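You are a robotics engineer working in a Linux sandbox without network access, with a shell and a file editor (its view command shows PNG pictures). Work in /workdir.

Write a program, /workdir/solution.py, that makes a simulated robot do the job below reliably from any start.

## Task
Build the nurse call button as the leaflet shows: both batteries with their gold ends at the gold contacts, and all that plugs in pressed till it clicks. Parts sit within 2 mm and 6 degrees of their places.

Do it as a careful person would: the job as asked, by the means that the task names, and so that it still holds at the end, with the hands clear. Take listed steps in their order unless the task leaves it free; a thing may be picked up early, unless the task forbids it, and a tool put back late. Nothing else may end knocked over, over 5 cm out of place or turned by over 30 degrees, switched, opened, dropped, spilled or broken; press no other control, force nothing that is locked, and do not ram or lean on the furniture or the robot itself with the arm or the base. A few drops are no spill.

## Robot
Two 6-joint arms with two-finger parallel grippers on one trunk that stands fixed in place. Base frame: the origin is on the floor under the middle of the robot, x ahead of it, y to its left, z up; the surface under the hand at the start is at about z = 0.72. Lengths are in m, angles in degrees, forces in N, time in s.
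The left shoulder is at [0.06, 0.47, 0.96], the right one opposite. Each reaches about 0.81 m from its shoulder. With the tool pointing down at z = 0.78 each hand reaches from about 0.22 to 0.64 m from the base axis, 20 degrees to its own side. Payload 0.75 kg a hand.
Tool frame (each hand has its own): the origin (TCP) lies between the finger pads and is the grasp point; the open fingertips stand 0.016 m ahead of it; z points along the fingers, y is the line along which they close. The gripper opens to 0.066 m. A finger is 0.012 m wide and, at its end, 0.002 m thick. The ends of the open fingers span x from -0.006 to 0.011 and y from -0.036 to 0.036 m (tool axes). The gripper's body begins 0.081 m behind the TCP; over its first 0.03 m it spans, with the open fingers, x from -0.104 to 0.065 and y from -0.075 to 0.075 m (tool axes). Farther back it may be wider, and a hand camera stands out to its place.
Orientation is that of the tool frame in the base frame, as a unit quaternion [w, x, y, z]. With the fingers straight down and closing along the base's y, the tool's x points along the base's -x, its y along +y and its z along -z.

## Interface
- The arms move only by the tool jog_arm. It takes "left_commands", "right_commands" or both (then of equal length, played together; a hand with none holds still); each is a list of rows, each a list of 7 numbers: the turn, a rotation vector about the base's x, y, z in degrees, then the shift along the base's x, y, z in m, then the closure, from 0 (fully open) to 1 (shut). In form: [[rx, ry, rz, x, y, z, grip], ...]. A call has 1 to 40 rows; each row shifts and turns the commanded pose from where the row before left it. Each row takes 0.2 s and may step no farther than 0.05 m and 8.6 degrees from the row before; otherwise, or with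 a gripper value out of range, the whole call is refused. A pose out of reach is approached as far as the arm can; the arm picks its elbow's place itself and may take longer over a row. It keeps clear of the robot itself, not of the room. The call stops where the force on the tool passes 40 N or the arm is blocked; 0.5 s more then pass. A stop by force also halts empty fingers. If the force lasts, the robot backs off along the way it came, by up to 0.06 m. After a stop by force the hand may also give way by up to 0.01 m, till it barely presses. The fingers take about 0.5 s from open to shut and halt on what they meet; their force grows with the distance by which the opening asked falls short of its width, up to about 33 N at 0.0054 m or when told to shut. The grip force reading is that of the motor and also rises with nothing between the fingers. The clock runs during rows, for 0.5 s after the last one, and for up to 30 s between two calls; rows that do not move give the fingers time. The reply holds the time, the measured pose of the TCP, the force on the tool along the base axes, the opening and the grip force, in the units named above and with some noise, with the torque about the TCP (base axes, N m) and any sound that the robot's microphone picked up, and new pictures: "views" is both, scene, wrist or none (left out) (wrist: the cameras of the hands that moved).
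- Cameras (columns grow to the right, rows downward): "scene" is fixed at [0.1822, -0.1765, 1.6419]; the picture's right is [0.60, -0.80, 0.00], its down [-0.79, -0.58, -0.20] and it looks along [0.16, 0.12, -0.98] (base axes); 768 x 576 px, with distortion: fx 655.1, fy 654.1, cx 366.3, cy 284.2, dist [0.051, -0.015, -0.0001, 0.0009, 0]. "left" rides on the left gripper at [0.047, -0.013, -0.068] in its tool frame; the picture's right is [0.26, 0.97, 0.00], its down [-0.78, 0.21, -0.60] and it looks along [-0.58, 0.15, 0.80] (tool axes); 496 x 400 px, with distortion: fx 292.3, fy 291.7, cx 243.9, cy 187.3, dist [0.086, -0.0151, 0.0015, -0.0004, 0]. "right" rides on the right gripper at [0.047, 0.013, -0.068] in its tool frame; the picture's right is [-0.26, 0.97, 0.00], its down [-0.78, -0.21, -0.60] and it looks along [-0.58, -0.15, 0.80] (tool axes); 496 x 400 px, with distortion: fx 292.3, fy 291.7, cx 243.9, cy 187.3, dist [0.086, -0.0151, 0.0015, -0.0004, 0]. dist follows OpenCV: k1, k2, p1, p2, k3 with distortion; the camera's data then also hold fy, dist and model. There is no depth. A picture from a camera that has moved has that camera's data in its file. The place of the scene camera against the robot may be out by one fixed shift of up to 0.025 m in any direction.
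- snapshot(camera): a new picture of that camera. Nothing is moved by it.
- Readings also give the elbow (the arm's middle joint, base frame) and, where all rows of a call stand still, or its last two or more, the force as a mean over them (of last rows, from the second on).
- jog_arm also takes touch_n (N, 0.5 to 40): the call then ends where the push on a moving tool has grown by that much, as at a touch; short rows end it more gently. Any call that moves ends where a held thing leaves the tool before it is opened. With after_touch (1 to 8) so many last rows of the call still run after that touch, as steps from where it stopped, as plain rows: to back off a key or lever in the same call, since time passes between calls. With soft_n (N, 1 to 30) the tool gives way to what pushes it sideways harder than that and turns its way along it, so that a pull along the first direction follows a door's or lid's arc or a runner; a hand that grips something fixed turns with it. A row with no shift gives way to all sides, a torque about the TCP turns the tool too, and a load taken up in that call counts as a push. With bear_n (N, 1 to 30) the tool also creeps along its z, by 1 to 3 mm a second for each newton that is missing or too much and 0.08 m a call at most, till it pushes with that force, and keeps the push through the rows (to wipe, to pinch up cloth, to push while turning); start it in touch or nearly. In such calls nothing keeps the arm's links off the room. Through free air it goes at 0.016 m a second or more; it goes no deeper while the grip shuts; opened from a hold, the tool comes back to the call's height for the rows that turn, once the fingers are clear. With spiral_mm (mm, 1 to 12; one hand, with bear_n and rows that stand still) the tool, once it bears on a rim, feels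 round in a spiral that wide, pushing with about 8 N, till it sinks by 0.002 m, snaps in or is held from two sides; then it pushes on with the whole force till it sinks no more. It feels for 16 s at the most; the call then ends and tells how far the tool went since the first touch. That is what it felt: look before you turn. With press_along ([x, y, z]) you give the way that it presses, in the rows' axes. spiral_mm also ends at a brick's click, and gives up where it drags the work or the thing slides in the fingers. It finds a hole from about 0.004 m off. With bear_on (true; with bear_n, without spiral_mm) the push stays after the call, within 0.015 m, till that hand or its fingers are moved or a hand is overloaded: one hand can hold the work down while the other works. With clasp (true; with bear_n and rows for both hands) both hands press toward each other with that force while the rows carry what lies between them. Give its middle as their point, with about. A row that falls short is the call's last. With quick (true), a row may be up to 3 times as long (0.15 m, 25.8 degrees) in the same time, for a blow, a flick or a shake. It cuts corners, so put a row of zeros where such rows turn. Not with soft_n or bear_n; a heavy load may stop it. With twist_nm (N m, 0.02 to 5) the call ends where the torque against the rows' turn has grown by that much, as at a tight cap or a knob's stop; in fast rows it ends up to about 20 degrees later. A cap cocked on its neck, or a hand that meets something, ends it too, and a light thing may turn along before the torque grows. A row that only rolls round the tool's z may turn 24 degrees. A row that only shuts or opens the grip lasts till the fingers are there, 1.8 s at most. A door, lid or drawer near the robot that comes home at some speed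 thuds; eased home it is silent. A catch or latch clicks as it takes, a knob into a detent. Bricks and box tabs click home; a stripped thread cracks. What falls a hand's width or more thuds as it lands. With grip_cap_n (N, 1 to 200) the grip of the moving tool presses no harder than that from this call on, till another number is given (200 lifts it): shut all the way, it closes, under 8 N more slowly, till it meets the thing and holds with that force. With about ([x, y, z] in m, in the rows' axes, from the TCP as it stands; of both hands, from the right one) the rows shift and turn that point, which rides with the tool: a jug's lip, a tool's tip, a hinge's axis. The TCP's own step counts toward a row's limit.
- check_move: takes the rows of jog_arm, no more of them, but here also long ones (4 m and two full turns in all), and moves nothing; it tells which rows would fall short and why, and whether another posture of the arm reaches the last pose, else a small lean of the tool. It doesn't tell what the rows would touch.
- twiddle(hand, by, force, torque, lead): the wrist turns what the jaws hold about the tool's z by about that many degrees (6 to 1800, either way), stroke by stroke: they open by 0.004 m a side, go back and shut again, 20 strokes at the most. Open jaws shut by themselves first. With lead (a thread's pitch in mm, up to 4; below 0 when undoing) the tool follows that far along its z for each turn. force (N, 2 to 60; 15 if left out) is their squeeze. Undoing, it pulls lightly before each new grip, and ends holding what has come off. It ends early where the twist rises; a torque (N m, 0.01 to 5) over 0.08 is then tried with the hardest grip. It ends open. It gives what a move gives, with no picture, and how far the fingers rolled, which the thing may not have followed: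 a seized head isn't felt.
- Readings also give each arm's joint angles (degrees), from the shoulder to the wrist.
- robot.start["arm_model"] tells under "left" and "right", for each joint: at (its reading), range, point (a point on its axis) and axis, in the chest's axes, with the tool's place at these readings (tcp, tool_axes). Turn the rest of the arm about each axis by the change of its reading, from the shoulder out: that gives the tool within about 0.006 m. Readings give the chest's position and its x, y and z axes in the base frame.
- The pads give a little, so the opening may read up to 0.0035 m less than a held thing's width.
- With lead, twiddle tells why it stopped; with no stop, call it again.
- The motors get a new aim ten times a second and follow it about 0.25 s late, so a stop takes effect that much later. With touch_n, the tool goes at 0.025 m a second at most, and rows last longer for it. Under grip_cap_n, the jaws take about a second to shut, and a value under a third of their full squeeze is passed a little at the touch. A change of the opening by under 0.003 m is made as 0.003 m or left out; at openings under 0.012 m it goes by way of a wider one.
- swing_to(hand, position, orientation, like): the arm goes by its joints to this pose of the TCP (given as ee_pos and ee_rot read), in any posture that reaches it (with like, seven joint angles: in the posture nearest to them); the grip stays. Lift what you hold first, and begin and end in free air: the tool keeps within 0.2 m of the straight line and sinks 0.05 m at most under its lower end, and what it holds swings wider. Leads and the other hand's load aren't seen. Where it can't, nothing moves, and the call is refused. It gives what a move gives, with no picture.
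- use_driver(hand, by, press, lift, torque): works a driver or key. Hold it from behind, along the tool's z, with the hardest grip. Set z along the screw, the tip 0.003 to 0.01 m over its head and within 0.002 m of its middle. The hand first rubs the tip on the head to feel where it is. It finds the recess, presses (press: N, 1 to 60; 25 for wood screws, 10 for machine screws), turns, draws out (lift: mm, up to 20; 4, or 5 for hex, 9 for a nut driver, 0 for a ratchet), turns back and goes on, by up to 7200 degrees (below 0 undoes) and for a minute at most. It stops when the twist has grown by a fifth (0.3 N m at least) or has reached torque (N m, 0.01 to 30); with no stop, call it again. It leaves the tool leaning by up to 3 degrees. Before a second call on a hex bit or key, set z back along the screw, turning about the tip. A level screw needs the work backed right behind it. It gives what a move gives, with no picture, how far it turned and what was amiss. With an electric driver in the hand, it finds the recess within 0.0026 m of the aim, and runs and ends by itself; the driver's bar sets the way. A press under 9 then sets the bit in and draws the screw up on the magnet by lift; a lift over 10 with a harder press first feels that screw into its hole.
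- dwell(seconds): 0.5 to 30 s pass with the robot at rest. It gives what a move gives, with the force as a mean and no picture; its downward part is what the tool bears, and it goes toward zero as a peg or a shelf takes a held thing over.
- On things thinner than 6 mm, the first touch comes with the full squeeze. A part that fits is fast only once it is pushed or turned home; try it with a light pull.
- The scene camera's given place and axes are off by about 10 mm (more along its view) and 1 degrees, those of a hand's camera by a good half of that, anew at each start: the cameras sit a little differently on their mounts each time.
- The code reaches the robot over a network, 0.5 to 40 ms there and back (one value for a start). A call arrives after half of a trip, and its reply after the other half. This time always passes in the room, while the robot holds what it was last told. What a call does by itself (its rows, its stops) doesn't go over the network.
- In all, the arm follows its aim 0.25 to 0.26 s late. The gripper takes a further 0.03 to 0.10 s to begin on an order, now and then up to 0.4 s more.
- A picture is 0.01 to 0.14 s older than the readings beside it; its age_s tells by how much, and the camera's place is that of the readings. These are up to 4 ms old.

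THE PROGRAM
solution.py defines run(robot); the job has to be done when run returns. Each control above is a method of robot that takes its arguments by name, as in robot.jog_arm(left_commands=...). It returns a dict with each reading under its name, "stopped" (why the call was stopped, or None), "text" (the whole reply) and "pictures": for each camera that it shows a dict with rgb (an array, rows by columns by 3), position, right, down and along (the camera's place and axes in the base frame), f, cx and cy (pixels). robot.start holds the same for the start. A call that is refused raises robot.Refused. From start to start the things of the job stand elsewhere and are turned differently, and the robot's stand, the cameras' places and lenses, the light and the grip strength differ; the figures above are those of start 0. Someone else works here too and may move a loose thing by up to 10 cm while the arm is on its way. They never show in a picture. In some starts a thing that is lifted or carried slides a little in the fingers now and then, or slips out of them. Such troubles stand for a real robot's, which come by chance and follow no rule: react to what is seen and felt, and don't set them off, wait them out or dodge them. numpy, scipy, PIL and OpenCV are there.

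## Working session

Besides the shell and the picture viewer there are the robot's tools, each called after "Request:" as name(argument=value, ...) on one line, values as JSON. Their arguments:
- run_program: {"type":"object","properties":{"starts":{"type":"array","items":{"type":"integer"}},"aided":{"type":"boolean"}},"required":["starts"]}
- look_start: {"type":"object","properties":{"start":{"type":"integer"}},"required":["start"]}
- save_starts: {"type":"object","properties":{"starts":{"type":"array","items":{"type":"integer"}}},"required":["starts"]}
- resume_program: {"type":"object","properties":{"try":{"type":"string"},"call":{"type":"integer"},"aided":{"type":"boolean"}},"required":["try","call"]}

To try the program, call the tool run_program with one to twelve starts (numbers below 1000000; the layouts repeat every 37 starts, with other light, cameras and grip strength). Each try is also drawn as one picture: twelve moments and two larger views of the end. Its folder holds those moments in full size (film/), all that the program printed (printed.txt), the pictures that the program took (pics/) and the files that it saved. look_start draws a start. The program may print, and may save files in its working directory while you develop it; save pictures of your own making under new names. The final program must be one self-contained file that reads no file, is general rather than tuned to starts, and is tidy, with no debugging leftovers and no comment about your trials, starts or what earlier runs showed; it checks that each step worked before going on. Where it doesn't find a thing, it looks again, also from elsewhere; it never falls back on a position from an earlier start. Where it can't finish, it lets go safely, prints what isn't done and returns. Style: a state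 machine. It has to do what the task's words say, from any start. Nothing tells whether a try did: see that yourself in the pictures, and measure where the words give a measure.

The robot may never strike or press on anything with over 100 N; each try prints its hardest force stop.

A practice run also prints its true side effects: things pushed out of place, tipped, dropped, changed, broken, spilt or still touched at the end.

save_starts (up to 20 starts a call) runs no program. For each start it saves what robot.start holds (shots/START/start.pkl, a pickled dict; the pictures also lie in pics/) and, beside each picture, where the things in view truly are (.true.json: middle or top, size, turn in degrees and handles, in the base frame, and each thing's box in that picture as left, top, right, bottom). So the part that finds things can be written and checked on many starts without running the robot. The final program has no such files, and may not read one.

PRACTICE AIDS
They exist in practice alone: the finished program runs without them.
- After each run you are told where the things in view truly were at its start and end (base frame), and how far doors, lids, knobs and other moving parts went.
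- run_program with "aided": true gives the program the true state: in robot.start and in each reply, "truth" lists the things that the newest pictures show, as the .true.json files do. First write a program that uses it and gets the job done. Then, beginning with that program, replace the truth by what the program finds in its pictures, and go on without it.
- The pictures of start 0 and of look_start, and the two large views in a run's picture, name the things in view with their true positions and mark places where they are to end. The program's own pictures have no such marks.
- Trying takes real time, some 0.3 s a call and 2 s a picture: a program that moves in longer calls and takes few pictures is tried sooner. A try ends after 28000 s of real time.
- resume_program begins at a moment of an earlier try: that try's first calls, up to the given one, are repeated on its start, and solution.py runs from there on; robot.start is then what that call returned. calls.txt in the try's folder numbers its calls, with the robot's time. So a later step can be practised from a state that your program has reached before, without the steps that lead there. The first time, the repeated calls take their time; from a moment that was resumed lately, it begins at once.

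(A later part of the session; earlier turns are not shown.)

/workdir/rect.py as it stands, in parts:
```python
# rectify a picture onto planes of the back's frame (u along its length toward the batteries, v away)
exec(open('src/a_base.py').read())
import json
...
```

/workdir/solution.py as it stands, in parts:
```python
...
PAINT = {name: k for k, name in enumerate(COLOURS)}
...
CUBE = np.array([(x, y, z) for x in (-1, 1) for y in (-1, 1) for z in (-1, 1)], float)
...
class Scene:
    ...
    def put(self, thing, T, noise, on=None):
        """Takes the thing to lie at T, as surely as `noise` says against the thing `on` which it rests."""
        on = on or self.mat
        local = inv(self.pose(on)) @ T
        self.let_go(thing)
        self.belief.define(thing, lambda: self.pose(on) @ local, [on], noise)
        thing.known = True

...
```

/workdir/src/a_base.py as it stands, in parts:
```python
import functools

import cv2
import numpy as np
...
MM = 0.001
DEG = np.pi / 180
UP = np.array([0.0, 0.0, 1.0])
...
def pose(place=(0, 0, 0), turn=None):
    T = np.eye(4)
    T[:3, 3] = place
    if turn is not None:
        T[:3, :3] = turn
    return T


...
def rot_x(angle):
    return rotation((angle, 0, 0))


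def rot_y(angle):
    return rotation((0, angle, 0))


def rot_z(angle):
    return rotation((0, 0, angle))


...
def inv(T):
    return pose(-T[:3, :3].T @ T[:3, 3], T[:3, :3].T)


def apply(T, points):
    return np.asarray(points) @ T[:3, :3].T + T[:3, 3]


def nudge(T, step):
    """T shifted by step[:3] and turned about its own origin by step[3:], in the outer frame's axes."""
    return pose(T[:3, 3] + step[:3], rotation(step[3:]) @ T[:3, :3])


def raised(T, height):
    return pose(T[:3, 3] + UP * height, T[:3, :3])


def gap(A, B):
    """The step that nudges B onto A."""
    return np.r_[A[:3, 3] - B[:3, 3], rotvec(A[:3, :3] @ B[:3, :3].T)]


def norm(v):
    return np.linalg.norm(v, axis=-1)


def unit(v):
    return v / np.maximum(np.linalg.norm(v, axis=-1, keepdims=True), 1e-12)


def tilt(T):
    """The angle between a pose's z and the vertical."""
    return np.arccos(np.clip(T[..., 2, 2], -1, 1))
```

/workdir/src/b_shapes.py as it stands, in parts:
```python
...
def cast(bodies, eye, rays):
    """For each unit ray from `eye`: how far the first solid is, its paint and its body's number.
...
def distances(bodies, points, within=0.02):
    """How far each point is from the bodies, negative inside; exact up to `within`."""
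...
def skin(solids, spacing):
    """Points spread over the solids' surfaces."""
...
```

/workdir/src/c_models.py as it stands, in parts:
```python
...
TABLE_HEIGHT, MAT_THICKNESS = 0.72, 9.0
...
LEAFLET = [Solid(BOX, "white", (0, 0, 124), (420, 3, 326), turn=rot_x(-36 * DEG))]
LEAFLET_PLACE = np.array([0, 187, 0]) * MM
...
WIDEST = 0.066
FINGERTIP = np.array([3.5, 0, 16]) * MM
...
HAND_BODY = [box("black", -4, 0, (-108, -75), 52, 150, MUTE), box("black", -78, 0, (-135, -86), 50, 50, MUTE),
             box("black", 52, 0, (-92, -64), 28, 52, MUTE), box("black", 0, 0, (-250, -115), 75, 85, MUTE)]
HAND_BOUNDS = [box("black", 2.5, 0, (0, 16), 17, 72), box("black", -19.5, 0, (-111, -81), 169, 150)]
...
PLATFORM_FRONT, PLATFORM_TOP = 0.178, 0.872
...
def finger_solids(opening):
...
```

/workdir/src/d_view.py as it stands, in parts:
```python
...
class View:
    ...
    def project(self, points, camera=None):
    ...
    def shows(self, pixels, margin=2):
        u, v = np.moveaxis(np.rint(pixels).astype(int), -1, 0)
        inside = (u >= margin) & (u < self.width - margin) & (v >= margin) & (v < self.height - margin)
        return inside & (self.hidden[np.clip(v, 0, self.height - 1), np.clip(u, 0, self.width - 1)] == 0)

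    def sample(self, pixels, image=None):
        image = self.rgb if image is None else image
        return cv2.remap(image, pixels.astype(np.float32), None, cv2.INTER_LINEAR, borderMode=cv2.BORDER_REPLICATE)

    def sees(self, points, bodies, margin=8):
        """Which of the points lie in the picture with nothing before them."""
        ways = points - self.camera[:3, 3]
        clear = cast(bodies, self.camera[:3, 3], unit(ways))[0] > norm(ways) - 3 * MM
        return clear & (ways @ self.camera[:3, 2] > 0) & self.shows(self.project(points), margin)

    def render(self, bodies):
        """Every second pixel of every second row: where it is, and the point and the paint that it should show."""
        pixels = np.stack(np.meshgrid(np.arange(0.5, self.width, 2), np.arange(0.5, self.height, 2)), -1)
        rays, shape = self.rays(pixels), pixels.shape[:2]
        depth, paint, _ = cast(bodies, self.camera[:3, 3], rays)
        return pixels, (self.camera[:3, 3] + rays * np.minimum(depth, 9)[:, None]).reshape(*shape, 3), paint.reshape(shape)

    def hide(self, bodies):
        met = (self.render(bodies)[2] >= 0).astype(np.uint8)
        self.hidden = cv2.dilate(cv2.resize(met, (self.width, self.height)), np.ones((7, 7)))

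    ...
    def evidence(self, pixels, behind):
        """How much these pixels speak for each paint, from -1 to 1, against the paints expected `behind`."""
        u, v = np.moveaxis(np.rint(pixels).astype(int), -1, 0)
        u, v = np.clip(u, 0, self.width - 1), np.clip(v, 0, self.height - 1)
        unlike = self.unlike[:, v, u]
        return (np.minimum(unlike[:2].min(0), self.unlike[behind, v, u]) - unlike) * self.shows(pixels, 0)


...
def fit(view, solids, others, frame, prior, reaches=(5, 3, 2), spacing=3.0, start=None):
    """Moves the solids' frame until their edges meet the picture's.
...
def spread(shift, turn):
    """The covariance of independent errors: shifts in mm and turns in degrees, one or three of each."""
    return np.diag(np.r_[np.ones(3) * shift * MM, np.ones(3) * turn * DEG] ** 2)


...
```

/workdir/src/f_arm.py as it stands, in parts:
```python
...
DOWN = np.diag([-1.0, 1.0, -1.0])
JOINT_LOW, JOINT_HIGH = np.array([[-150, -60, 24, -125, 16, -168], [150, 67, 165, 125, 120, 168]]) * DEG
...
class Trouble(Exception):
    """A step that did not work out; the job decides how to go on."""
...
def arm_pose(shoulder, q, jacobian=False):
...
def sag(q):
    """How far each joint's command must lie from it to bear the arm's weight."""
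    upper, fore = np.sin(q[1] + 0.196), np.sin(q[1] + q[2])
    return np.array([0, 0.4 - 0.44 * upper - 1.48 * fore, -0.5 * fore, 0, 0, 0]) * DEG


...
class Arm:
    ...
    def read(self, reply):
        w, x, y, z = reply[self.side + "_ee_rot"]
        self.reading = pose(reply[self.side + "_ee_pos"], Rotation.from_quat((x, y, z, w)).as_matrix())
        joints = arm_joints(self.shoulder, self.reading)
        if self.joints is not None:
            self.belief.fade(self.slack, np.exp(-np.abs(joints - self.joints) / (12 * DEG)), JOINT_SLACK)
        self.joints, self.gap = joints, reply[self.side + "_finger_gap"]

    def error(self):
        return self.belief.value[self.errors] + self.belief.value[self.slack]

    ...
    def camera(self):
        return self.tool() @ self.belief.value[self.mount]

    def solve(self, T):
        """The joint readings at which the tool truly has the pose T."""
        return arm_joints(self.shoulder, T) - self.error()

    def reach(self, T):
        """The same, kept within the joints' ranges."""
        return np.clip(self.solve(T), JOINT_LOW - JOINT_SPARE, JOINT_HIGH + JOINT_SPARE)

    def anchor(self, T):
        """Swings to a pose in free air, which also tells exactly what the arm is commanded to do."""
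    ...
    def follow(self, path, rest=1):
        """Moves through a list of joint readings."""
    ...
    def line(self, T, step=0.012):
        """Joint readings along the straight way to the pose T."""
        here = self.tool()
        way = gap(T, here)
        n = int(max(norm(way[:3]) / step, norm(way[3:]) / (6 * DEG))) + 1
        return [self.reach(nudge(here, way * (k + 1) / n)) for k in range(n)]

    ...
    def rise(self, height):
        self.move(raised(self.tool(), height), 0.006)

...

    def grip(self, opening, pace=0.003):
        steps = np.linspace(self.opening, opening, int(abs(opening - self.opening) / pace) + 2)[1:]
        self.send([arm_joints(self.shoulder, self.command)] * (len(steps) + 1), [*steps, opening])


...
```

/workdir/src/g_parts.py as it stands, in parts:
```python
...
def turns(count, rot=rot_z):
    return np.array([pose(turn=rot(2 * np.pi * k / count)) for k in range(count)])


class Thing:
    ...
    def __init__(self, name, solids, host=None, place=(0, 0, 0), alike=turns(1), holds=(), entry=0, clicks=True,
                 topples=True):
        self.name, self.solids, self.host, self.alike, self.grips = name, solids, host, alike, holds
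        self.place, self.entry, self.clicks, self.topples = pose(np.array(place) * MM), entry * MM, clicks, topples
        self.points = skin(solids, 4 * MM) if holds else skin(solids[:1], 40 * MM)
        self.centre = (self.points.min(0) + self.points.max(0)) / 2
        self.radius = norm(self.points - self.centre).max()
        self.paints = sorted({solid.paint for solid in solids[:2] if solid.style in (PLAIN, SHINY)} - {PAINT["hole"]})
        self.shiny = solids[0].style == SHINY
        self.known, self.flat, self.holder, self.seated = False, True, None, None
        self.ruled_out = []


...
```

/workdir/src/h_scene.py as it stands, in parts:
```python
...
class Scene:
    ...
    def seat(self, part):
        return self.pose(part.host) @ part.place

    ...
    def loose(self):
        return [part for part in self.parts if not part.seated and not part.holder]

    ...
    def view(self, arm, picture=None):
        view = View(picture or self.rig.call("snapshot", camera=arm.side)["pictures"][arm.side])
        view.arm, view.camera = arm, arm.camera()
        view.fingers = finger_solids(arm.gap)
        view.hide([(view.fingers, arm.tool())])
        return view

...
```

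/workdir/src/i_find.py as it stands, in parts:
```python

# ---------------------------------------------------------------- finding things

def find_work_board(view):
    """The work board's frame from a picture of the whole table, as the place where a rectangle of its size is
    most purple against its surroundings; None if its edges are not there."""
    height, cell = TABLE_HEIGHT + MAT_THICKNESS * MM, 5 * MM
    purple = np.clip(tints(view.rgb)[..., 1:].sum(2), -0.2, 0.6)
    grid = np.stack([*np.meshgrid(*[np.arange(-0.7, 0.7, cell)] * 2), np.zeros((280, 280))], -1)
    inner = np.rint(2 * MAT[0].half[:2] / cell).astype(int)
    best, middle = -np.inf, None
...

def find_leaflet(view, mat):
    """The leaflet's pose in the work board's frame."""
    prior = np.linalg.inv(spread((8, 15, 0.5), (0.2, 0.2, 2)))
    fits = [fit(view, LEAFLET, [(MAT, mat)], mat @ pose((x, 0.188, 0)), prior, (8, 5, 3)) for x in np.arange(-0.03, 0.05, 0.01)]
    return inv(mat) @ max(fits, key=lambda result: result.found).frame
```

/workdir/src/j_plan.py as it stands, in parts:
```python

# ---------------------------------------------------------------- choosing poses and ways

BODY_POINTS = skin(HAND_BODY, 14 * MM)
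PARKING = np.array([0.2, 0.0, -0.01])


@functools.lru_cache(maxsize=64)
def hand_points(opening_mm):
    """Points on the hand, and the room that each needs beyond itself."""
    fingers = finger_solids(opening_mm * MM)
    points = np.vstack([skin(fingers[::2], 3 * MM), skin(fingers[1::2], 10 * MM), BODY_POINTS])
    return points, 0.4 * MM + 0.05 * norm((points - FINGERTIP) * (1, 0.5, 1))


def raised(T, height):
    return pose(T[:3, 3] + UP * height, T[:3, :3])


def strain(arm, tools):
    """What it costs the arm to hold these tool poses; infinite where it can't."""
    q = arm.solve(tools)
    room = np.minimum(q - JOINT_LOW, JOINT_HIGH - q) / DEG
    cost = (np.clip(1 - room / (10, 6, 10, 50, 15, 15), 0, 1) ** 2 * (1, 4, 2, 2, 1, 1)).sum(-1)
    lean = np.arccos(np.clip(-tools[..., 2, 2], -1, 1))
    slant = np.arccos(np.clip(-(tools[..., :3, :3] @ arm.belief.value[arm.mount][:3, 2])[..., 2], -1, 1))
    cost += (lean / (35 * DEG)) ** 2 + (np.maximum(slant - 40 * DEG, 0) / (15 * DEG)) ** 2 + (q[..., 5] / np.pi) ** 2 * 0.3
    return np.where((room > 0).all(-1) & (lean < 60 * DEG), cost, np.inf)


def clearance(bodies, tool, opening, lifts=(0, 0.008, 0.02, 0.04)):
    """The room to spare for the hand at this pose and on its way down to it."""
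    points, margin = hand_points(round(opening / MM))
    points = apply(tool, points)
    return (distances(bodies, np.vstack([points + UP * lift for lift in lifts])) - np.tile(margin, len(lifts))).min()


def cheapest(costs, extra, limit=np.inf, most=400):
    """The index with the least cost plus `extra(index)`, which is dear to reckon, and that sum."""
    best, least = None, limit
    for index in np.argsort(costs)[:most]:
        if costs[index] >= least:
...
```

```bash
cd /workdir && python3 - <<'E'
s=open('src/i_find.py').read()
head=s[:s.index('def find_leaflet')]
head=head.replace('''# ---------------------------------------------------------------- finding things

''','''# ---------------------------------------------------------------- finding things

FIELD, CELL = np.array([[-360, -216], [360, 124]]) * MM, 2 * MM
FIELD_GRID = np.stack(np.meshgrid(*[np.arange(low, high, CELL) for low, high in FIELD.T], [0.0]), -1)[:, :, 0]
ALONG_LEAFLET = np.arange(-0.29, 0.29, CELL)
FOUND, CERTAIN = 0.55, 1.0


''')
body='''def leaflet_votes(scene, view):
    """How much the picture speaks for paper rather than table at each place along the leaflet's foot."""
    sheet = scene.pose(scene.mat) @ pose(LEAFLET_PLACE) @ LEAFLET[0].frame
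    points = apply(sheet, np.stack(np.meshgrid(ALONG_LEAFLET, 0, np.arange(-0.14, -0.09, 0.005)), -1)[0])
    seen = view.sees(points.reshape(-1, 3), []).reshape(points.shape[:2])
    return ((view.sample(view.project(points), view.unlike[PAINT["table"]]) - 0.5) * seen).mean(1)


def place_leaflet(scene, votes):
    shifts = np.arange(-0.06, 0.06, CELL)
    fits = (np.abs(ALONG_LEAFLET - shifts[:, None]) < LEAFLET[0].half[0]) @ votes - np.abs(shifts)
    scene.leaflet.place = pose(LEAFLET_PLACE + (shifts[fits.argmax()], 0, 0))


class Ground:
    """How high the known things stand above the work board's top, over the field where parts may lie."""

    def __init__(self, scene, *without):
        self.frame = scene.pose(scene.mat)
        eye = apply(self.frame, 100 * UP)
        ways = apply(self.frame, FIELD_GRID).reshape(-1, 3) - eye
        depth = cast(scene.bodies(scene.leaflet, *without)[:-1], eye, unit(ways))[0]
        self.height = np.maximum(norm(ways) - depth, -MAT_THICKNESS * MM).reshape(FIELD_GRID.shape[:2])

    def under(self, points):
        cells = np.rint((apply(inv(self.frame), points)[:, :2] - FIELD[0]) / CELL).astype(int)
        column, row = np.clip(cells, 0, np.array(self.height.shape[::-1]) - 1).T
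        return self.height[row, column] + self.frame[2, 3]

    def rest(self, part, centre, turn):
        """How high the middle of a part that is so turned comes to lie, and whether the ground is level there."""
        offsets = (part.points - part.centre) @ turn.T
        inner, outer = self.under(centre + offsets * 0.6), self.under(centre + offsets + 4 * MM * unit(offsets))
        return (inner - offsets[:, 2]).max(), np.ptp(outer) < 2 * MM


def attitudes(part):
    """The different ways in which a part may lie: its turn, how unusual that is, and whether it lies on a face."""
    ways = [(np.eye(3), 0, True), (rot_x(12 * DEG), 0.3, False), (rot_y(12 * DEG), 0.3, False)]
    if part.topples:
        ways[1:] = [(rot(angle * DEG), cost, angle % 90 == 0) for rot in (rot_x, rot_y)
                    for angle, cost in ((90, 0.1), (180, 0.15), (28, 0.25), (62, 0.35))]
    result, known = [], np.zeros((0, 9))
    for turn, cost, flat in ways:
        for R in turns(24)[:, :3, :3] @ turn:
            if not len(known) or (known @ R.ravel()).max() < 1 + 2 * np.cos(8 * DEG):
                result.append((R, cost, flat))
                known = np.vstack([known, (R @ part.alike[:, :3, :3]).reshape(-1, 9)])
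    return result


class Patch:
    """The piece of a picture round a spot: how much each pixel speaks for each paint, and the ray through the
    middle of those that speak for the part."""

    def __init__(self, scene, view, part, spot):
        view.camera = scene.pose(scene.mat) @ view.local
        self.view, self.part, self.eye = view, part, view.camera[:3, 3]
        self.others = scene.bodies(part) + [(view.fingers, view.camera @ inv(scene.belief.value[view.arm.mount]))]
        far, self.aim = norm(spot - self.eye), unit(spot - self.eye)
        steps = np.linspace(-1, 1, 44) * (1.3 * part.radius + 12 * MM) / far
        side = unit(np.cross(self.aim, view.camera[:3, 1]))
        self.rays = unit(self.aim + steps[:, None, None] * side + steps[:, None] * np.cross(self.aim, side)).reshape(-1, 3)
        pixels = view.project(self.eye + self.rays)
        depth, behind, _ = cast(self.others, self.eye, self.rays)
        self.free = view.shows(pixels, 0) & (depth > far - part.radius - 10 * MM)
        self.gain = np.maximum(view.evidence(pixels, behind), -0.3 if part.shiny else -1) * self.free
        likely = np.maximum(self.gain[part.paints].max(0) - 0.15, 0)
        for margin in (10, 8, 6, 4, 3, 3):
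            weight = likely * (norm(self.rays - self.aim) < (part.radius + margin * MM) / far)
            self.aim = unit(weight @ self.rays + 1e-6 * self.aim)
        self.mass, self.ring = weight.sum(), 2 * np.pi * part.radius * view.focal[0] / far / 3

    def compare(self, T):
        """How well the part at T fills the pixels that speak for it, and the ray that its middle should be on."""
        paint = cast([(self.part.solids, T)], self.eye, self.rays)[1]
        covered = np.flatnonzero((paint >= 0) & self.free)
        own = covered[np.isin(paint[covered], self.part.paints)]
        middle = unit(apply(T, self.part.centre) - self.eye)
        if len(own) < 8:
            return 0, middle
        fill = 2 * self.gain[paint[covered], covered].sum() / (len(covered) + self.mass + 10)
        return fill, unit(middle + self.aim - unit(self.rays[own].sum(0)))


def crossing(eyes, rays, height, weight):
    """The point nearest to these lines of sight, drawn toward the given height."""
    across = np.eye(3) - rays[:, :, None] * rays[:, None]
    return np.linalg.solve(across.sum(0) + weight * np.outer(UP, UP), np.einsum("nij,nj->i", across, eyes) + weight * height * UP)


class Guess:
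    """One way in which a part may lie at a spot, and how well that explains the pictures."""

    def __init__(self, patches, ground, spot, turn, oddness, flat):
        self.patches, self.oddness, self.flat, part = patches, oddness, flat, patches[0].part
        eyes, rays = np.array([(patch.eye, patch.aim) for patch in patches]).swapaxes(0, 1)
        for _ in range(3):
            height, level = ground.rest(part, spot, turn)
            self.sure = level and flat
            spot = crossing(eyes, rays, height, 9 if self.sure else 0.05)
            self.pose = pose(spot - turn @ part.centre, turn)
            fills, rays = map(np.array, zip(*[patch.compare(self.pose) for patch in patches]))
        self.merit = fills.mean() - 0.3 * oddness

    def noise(self, shift, yaw):
        lean = (0.7 if self.sure else 3) if self.flat else 10
        return spread((shift, shift, 0.5 if self.sure else 3), (lean, lean, yaw))

    def refine(self):
        """Fits the outline to one picture after the other, and rates the guess by edges and colours together."""
        part = self.patches[0].part
        prior, scores = np.linalg.inv(self.noise(3 + part.radius / MM / 8, 10)), []
        for patch in self.patches:
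            result = fit(patch.view, part.solids, patch.others, self.pose, prior, (8, 5, 3, 2))
            self.pose, prior = result.frame, np.linalg.inv(np.linalg.inv(prior + result.information) + spread(0.7, 0.4))
            edges = (1.7 * result.found - 0.7 * result.expected) / max(patch.ring, 10)
            scores.append(edges + patch.compare(self.pose)[0])
        self.merit = np.mean(scores) - self.oddness
        return self


def identify(scene, part, views, spot):
    """The best guess at how the part lies near the spot, or None if its colours are not there."""
    patches = [patch for patch in (Patch(scene, view, part, spot) for view in views) if patch.mass > 8]
    if not patches:
        return None
    ground = Ground(scene, part, *[other for other in scene.loose() if other.topples])
    guesses = sorted((Guess(patches, ground, spot, *way) for way in attitudes(part)), key=lambda guess: -guess.merit)
    chosen = guesses[:8] + [guess for guess in guesses[8:] if not guess.oddness][:2]
    return max((guess.refine() for guess in chosen), key=lambda guess: guess.merit)


def locate(scene, part, views, spot, least=FOUND):
    """Looks for the part near the spot, and takes it to lie there if the pictures bear that out."""
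    guess = identify(scene, part, views, spot)
    if guess is None or guess.merit < least:
        return False
    scene.put(part, guess.pose, guess.noise(2, 4))
    part.flat, part.sure = guess.flat, guess.sure
    return True


def sightings(scene, view, part, unexplained):
    """The spots where the picture shows the part's colours although nothing known has them there."""
    grid = apply(scene.pose(scene.mat), FIELD_GRID + UP * part.centre[2])
    pixels = view.project(grid)
    flat = view.sample((pixels - 0.5) / 2, unexplained[part.paints].max(0).clip(0, 1)) * view.shows(pixels, 0)
    score = cv2.GaussianBlur(flat * ((grid - view.camera[:3, 3]) @ view.camera[:3, 2] > 0), (0, 0), part.radius / CELL / 2)
    spots = []
    while score.max() > 0.12 and len(spots) < 3:
        spot = grid.reshape(-1, 3)[score.argmax()]
        score[norm(grid - spot) < 2 * part.radius + 5 * MM] = 0
        if all(norm(spot - wrong) > 0.012 for wrong in part.ruled_out):
            spots.append(spot)
    return spots


def review(scene, view, *settled):
    """Brings the loose parts up to date with a picture: those that should show in it, and those that do so anew."""
    view.hide([(view.fingers, view.arm.tool()), (LEAFLET, scene.pose(scene.leaflet))])
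    parts = sorted((part for part in scene.loose() if part not in settled), key=lambda part: (part.shiny, -part.radius))
    for part in [part for part in parts if part.known]:
        centre = scene.centre(part)
        if view.sees(centre + 0.6 * part.radius * np.c_[CUBE[::2, :2], np.zeros(4)], scene.bodies(part)[:1]).all():
            part.known = locate(scene, part, [view], centre, FOUND / 2)
            if part.known:
                parts.remove(part)
    unexplained = None
    for part in sorted(parts, key=lambda part: part.known):
        if unexplained is None:
            pixels, _, behind = view.render(scene.bodies())
            unexplained = view.evidence(pixels, behind)
        if any(locate(scene, part, [view], spot, CERTAIN if part.known else FOUND)
               for spot in sightings(scene, view, part, unexplained)):
            unexplained = None
'''
open('src/i_find.py','w').write(head+body)

open('src/j_plan.py','w').write('''

# ---------------------------------------------------------------- choosing poses and ways

BODY_POINTS = skin(HAND_BODY, 14 * MM)
BOUND_POINTS, BOUND_CORNERS = skin(HAND_BOUNDS, 20 * MM), skin(HAND_BOUNDS, 1)
LOOK_TURNS = np.array([pose(turn=rot_z(yaw * DEG) @ rot_y(pitch * DEG) @ rot_x(roll * DEG) @ DOWN)
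                       for yaw in range(0, 360, 15) for pitch in range(-50, 51, 10) for roll in range(-24, 25, 12)])
HEADROOM = 0.038


@functools.lru_cache(maxsize=64)
def hand_points(opening_mm):
    """Points on the hand, and the room that each needs beyond itself."""
    fingers = finger_solids(opening_mm * MM)
    points = np.vstack([skin(fingers[::2], 3 * MM), skin(fingers[1::2], 10 * MM), BODY_POINTS])
    return points, 0.4 * MM + 0.05 * norm((points - FINGERTIP) * (1, 0.5, 1))


def on_platform(points, berth):
    return ((points[..., 0] < PLATFORM_FRONT + berth) & (points[..., 2] < PLATFORM_TOP + berth)).any(-1)


def barred(arm, q):
    """Whether these joint readings would bring the hand too near the robot's own platform."""
    return on_platform(apply(arm_pose(arm.shoulder, q + sag(q)), BOUND_POINTS), arm.berth)


def lean(tools):
    return np.pi - tilt(tools)


def strain(arm, tools):
    """What it costs the arm to hold these tool poses; infinite where it can't."""
    q = arm.solve(tools)
    room = np.minimum(q - JOINT_LOW, JOINT_HIGH - q) / DEG
    cost = (np.clip(1 - room / (10, 6, 10, 50, 15, 15), 0, 1) ** 2 * (1, 4, 2, 2, 1, 1)).sum(-1)
    slant = np.arccos(np.clip(-tools[..., 2, :3] @ arm.belief.value[arm.mount][:3, 2], -1, 1))
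    cost += (lean(tools) / (35 * DEG)) ** 2 + (np.maximum(slant - 40 * DEG, 0) / (15 * DEG)) ** 2
    corners = BOUND_CORNERS @ tools[..., :3, :3].swapaxes(-1, -2) + tools[..., None, :3, 3]
    fine = (room > 0).all(-1) & (lean(tools) < 60 * DEG) & ~on_platform(corners, -15 * MM)
    return np.where(fine, cost + 0.3 * (q[..., 5] / np.pi) ** 2, np.inf)


def clearance(bodies, tool, opening, lifts=(0, 0.008, 0.02, 0.04)):
    """The room to spare for the hand at this pose and on its way down to it."""
    points, margin = hand_points(round(opening / MM))
    points = apply(tool, points)
    return (distances(bodies, np.vstack([points + UP * lift for lift in lifts])) - np.tile(margin, len(lifts))).min()


def cheapest(costs, extra, most, limit=np.inf):
    """The index with the least cost plus `extra(index)`, which is dear to reckon, and that sum."""
    best, least = None, limit
    for index in np.argsort(costs)[:most]:
        if costs[index] >= least:
            break
        total = costs[index] + extra(index)
        if total < least:
            best, least = index, total
    return best, least if best is not None else np.inf


def best_pose(arm, tools, opening, bodies, costs=0, most=24):
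    """Which of these tool poses suits the arm best and leaves the hand room, and its cost."""
    def crowding(index):
        room = -1 if barred(arm, arm.solve(tools[index])) else clearance(bodies, tools[index], opening)
        return np.inf if room < 0 else 3 * max(1 - room / (3 * MM), 0) ** 2

    return cheapest(strain(arm, tools) + costs, crowding, most)


def gaping(grip, slack):
    return min(grip.width + 2 * slack, WIDEST)


def aslant(part, tools):
    """What it costs to push a part home with these tool poses."""
    return (lean(tools) / (17 * DEG)) ** 2 * part.clicks


class Carry:
    """The cheapest plan to take a part to one of the `targets` with one hand and one grip. `fees` gives what each
    target costs with the tool at a given pose; `luck` shuffles the choice after a setback."""

    def __init__(self, scene, part, targets, fees, luck, limit=np.inf):
        bodies, sources = scene.bodies(part), scene.pose(part) @ part.alike
        options, bounds, chosen = [], [], {}
        for arm in scene.rig.arms:
            for grip in part.grips:
                spins = luck(len(sources))
                picking = strain(arm, sources @ grip.tool) + spins
                if picking.min() < np.inf:
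                    fee = fees(targets @ grip.tool) + grip.cost + luck(None)
                    options.append((arm, grip, spins, fee))
                    bounds.append(picking.min() + (strain(arm, targets @ grip.tool) + fee).min())

        def hindrance(index):
            arm, grip, spins, fee = options[index]
            source, cost = best_pose(arm, sources @ grip.tool, gaping(grip, 3.5 * MM), bodies, spins)
            if source is None:
                return np.inf
            target, more = best_pose(arm, targets @ grip.tool, gaping(grip, 2 * MM), bodies, fee)
            chosen[index] = arm, grip, part.alike[source], target
            return cost + more - bounds[index]

        index, self.cost = cheapest(np.array(bounds), hindrance, 400, limit)
        if index is not None:
            self.arm, self.grip, self.spin, target = chosen[index]
            self.target = targets[target]


def free_spots(scene, part):
    """Places on the work board, well apart, where the part can be set down clear of everything else."""
    ground = Ground(scene, part)
    free = (np.abs(ground.height) < MM) & (FIELD_GRID[..., 1] < 0.06)
    room = cv2.distanceTransform(free.astype(np.uint8), cv2.DIST_L2, 5) * CELL - 0.8 * part.radius
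    grid = apply(ground.frame, FIELD_GRID)
    score = np.where(room > 8 * MM, np.minimum(room, 0.03) - 0.05 * norm(grid - scene.seat(part)[:3, 3]), -np.inf)
    spots = []
    while score.max() > -np.inf and len(spots) < 14:
        spots.append(grid.reshape(-1, 3)[score.argmax()])
        score[norm(grid - spots[-1]) < 0.055] = -np.inf
    return spots


def rests(scene, part):
    """Poses in which the part may be set down for a new grip, and what it would cost to go on from each."""
    bodies, seats, onward = scene.bodies(part), scene.seat(part) @ part.alike, []
    for arm in scene.rig.arms:
        for grip in (grip for grip in part.grips if lean(grip.tool) < 46 * DEG and grip.cost < 4.5):
            tools = seats @ grip.tool
            onward.append((best_pose(arm, tools, gaping(grip, 2 * MM), bodies, aslant(part, tools) + grip.cost, 4)[1], arm, grip))
    onward = sorted(onward, key=lambda option: option[0])[:40]
    ways = [(np.eye(3), 0)]
    if part.topples and tilt(scene.pose(part)) > 20 * DEG:
        ways += [(rot(sign * angle * DEG), fee) for rot in (rot_x, rot_y) for sign in (-1, 1)
                 for angle, fee in ((14, 1.2), (90, 9))]
    targets, fees = [], []
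    for spot in free_spots(scene, part):
        upright = pose(spot) @ turns(24)
        later = np.min([cost + strain(arm, upright[:, None] @ part.alike @ grip.tool).min(1) for cost, arm, grip in onward], 0)
        for turn, fee in ways:
            points = (part.points - part.centre) @ turn.T
            targets.append(upright @ pose(-turn @ part.centre - UP * points[:, 2].min(), turn))
            fees.append(np.minimum(later, 25) + fee)
    return np.vstack(targets), np.concatenate(fees)


def vantage(scene, arms, spot, distance, direction=UP):
    """An arm and a pose for its tool from which its camera sees the spot, from about that distance and direction."""
    bodies, floor, options, costs = scene.bodies(), scene.pose(scene.mat)[2, 3], [], []
    for arm in arms:
        mount = scene.belief.value[arm.mount]
        for aim, stretch in itertools.product((-0.25, 0), (1, 1.2, 1.5)):
            ray = mount[:3, :3] @ unit(np.array([0, aim, 1]))
            tools = LOOK_TURNS.copy()
            tools[:, :3, 3] = spot - tools[:, :3, :3] @ (mount[:3, 3] + ray * distance * stretch)
            askew = norm(tools[:, :3, :3] @ ray + unit(direction)) / 0.3
            cost = 0.4 * strain(arm, tools) + askew ** 2 + 4 * (stretch - 1) + 0.5 * norm(arm.solve(tools) - arm.joints)
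            costs.append(np.where(tools[:, 2, 3] > floor + HEADROOM + 0.016, cost, np.inf))
            options += [(arm, tool) for tool in tools]

    def hindrance(index):
        arm, tool = options[index]
        eye, points = apply(tool, scene.belief.value[arm.mount][:3, 3]), apply(tool, hand_points(round(WIDEST / MM))[0])
        if barred(arm, arm.solve(tool)) or points[:, 2].min() < floor + HEADROOM or distances(bodies, points).min() < 0.016:
            return np.inf
        return 6 * (cast(bodies, eye, unit(spot - eye)[None])[0][0] < norm(spot - eye) - 0.025)

    index, _ = cheapest(np.concatenate(costs), hindrance, 1500)
    if index is None:
        raise Trouble("no hand can look there")
    return options[index]


def parking(arm):
    return pose(arm.shoulder + (0.2, 0, -0.01), DOWN)


def route(scene, arm, goal):
    """Joint readings that take the tool to `goal`: up, across at a height that clears everything, and down."""
    here, floor = arm.tool(), scene.pose(scene.mat)[2, 3]
    points = hand_points(round(arm.opening / MM))[0][::2]
    if arm.held:
        points = np.vstack([points, apply(scene.belief.value[arm.held], arm.held.points)])
    bodies = scene.bodies(arm.held)
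    lows = [apply(T, points)[:, 2].min() for T in (here, goal)]
    for height in max(floor + HEADROOM + 4 * MM, min(lows)) + np.array([0, 0.015, 0.03, 0.05, 0.08, 0.12, 0.16, 0.2]):
        ends = [raised(T, max(height - low, 0)) for T, low in zip((here, goal), lows)]
        a, b = (arm.reach(T) for T in ends)
        across = np.linspace(a, b, int(max(np.abs(b - a) / (np.array([3.5, 3.5, 3.5, 6, 6, 7]) * DEG))) + 2)
        swept = np.vstack([apply(arm_pose(arm.shoulder, q + arm.error()), points) for q in across])
        room = min(0.012, *(distances(bodies, apply(T, points)).min() - MM for T in ends))
        if (swept[:, 2].min() > floor + HEADROOM - 2 * MM and distances(bodies, swept).min() > max(room, 4 * MM)
                and not any(barred(arm, q) for q in across[1:-1])):
            down = [arm.reach(nudge(ends[1], gap(goal, ends[1]) * k / 4)) for k in range(5) if lows[1] < height]
            return arm.line(ends[0], 0.015) + list(across) + down
    raise Trouble(f"there is no free way for the {arm.side} arm")


def go(scene, arm, goal):
    if not arm.anchored:
        clear = max(scene.pose(scene.mat)[2, 3] + 0.09 - arm.tool()[2, 3], 0)
        arm.rise(clear)
        arm.anchor(raised(arm.tool(), 0.01))
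    arm.follow(route(scene, arm, goal))


def park(scene, arm):
    if norm(gap(parking(arm), arm.tool())[:3]) > 0.04:
        go(scene, arm, parking(arm))


def travel(scene, arm, goal):
    """Takes one arm's tool to `goal`, with the other arm out of the way."""
    for other in scene.rig.arms:
        if other is not arm:
            park(scene, other)
    go(scene, arm, goal)
''')
s=open('src/a_base.py').read().replace('import functools\n','import functools\nimport itertools\n'); open('src/a_base.py','w').write(s)
s=open('src/f_arm.py').read()
s=s.replace('''    def grip(self, opening, pace=0.003):
        steps = np.linspace(self.opening, opening, int(abs(opening - self.opening) / pace) + 2)[1:]''','''    def grip(self, opening, pace=0.0032):
        steps = np.linspace(self.opening, opening, max(int(abs(opening - self.opening) / pace), 1) + 1)[1:]''')
open('src/f_arm.py','w').write(s)
s=open('src/g_parts.py').read()
s=s.replace("self.known, self.flat, self.holder, self.seated = False, True, None, None","self.known, self.flat, self.sure, self.holder, self.seated = False, True, False, None, False")
open('src/g_parts.py','w').write(s)
E
```

```text
(no output)
```

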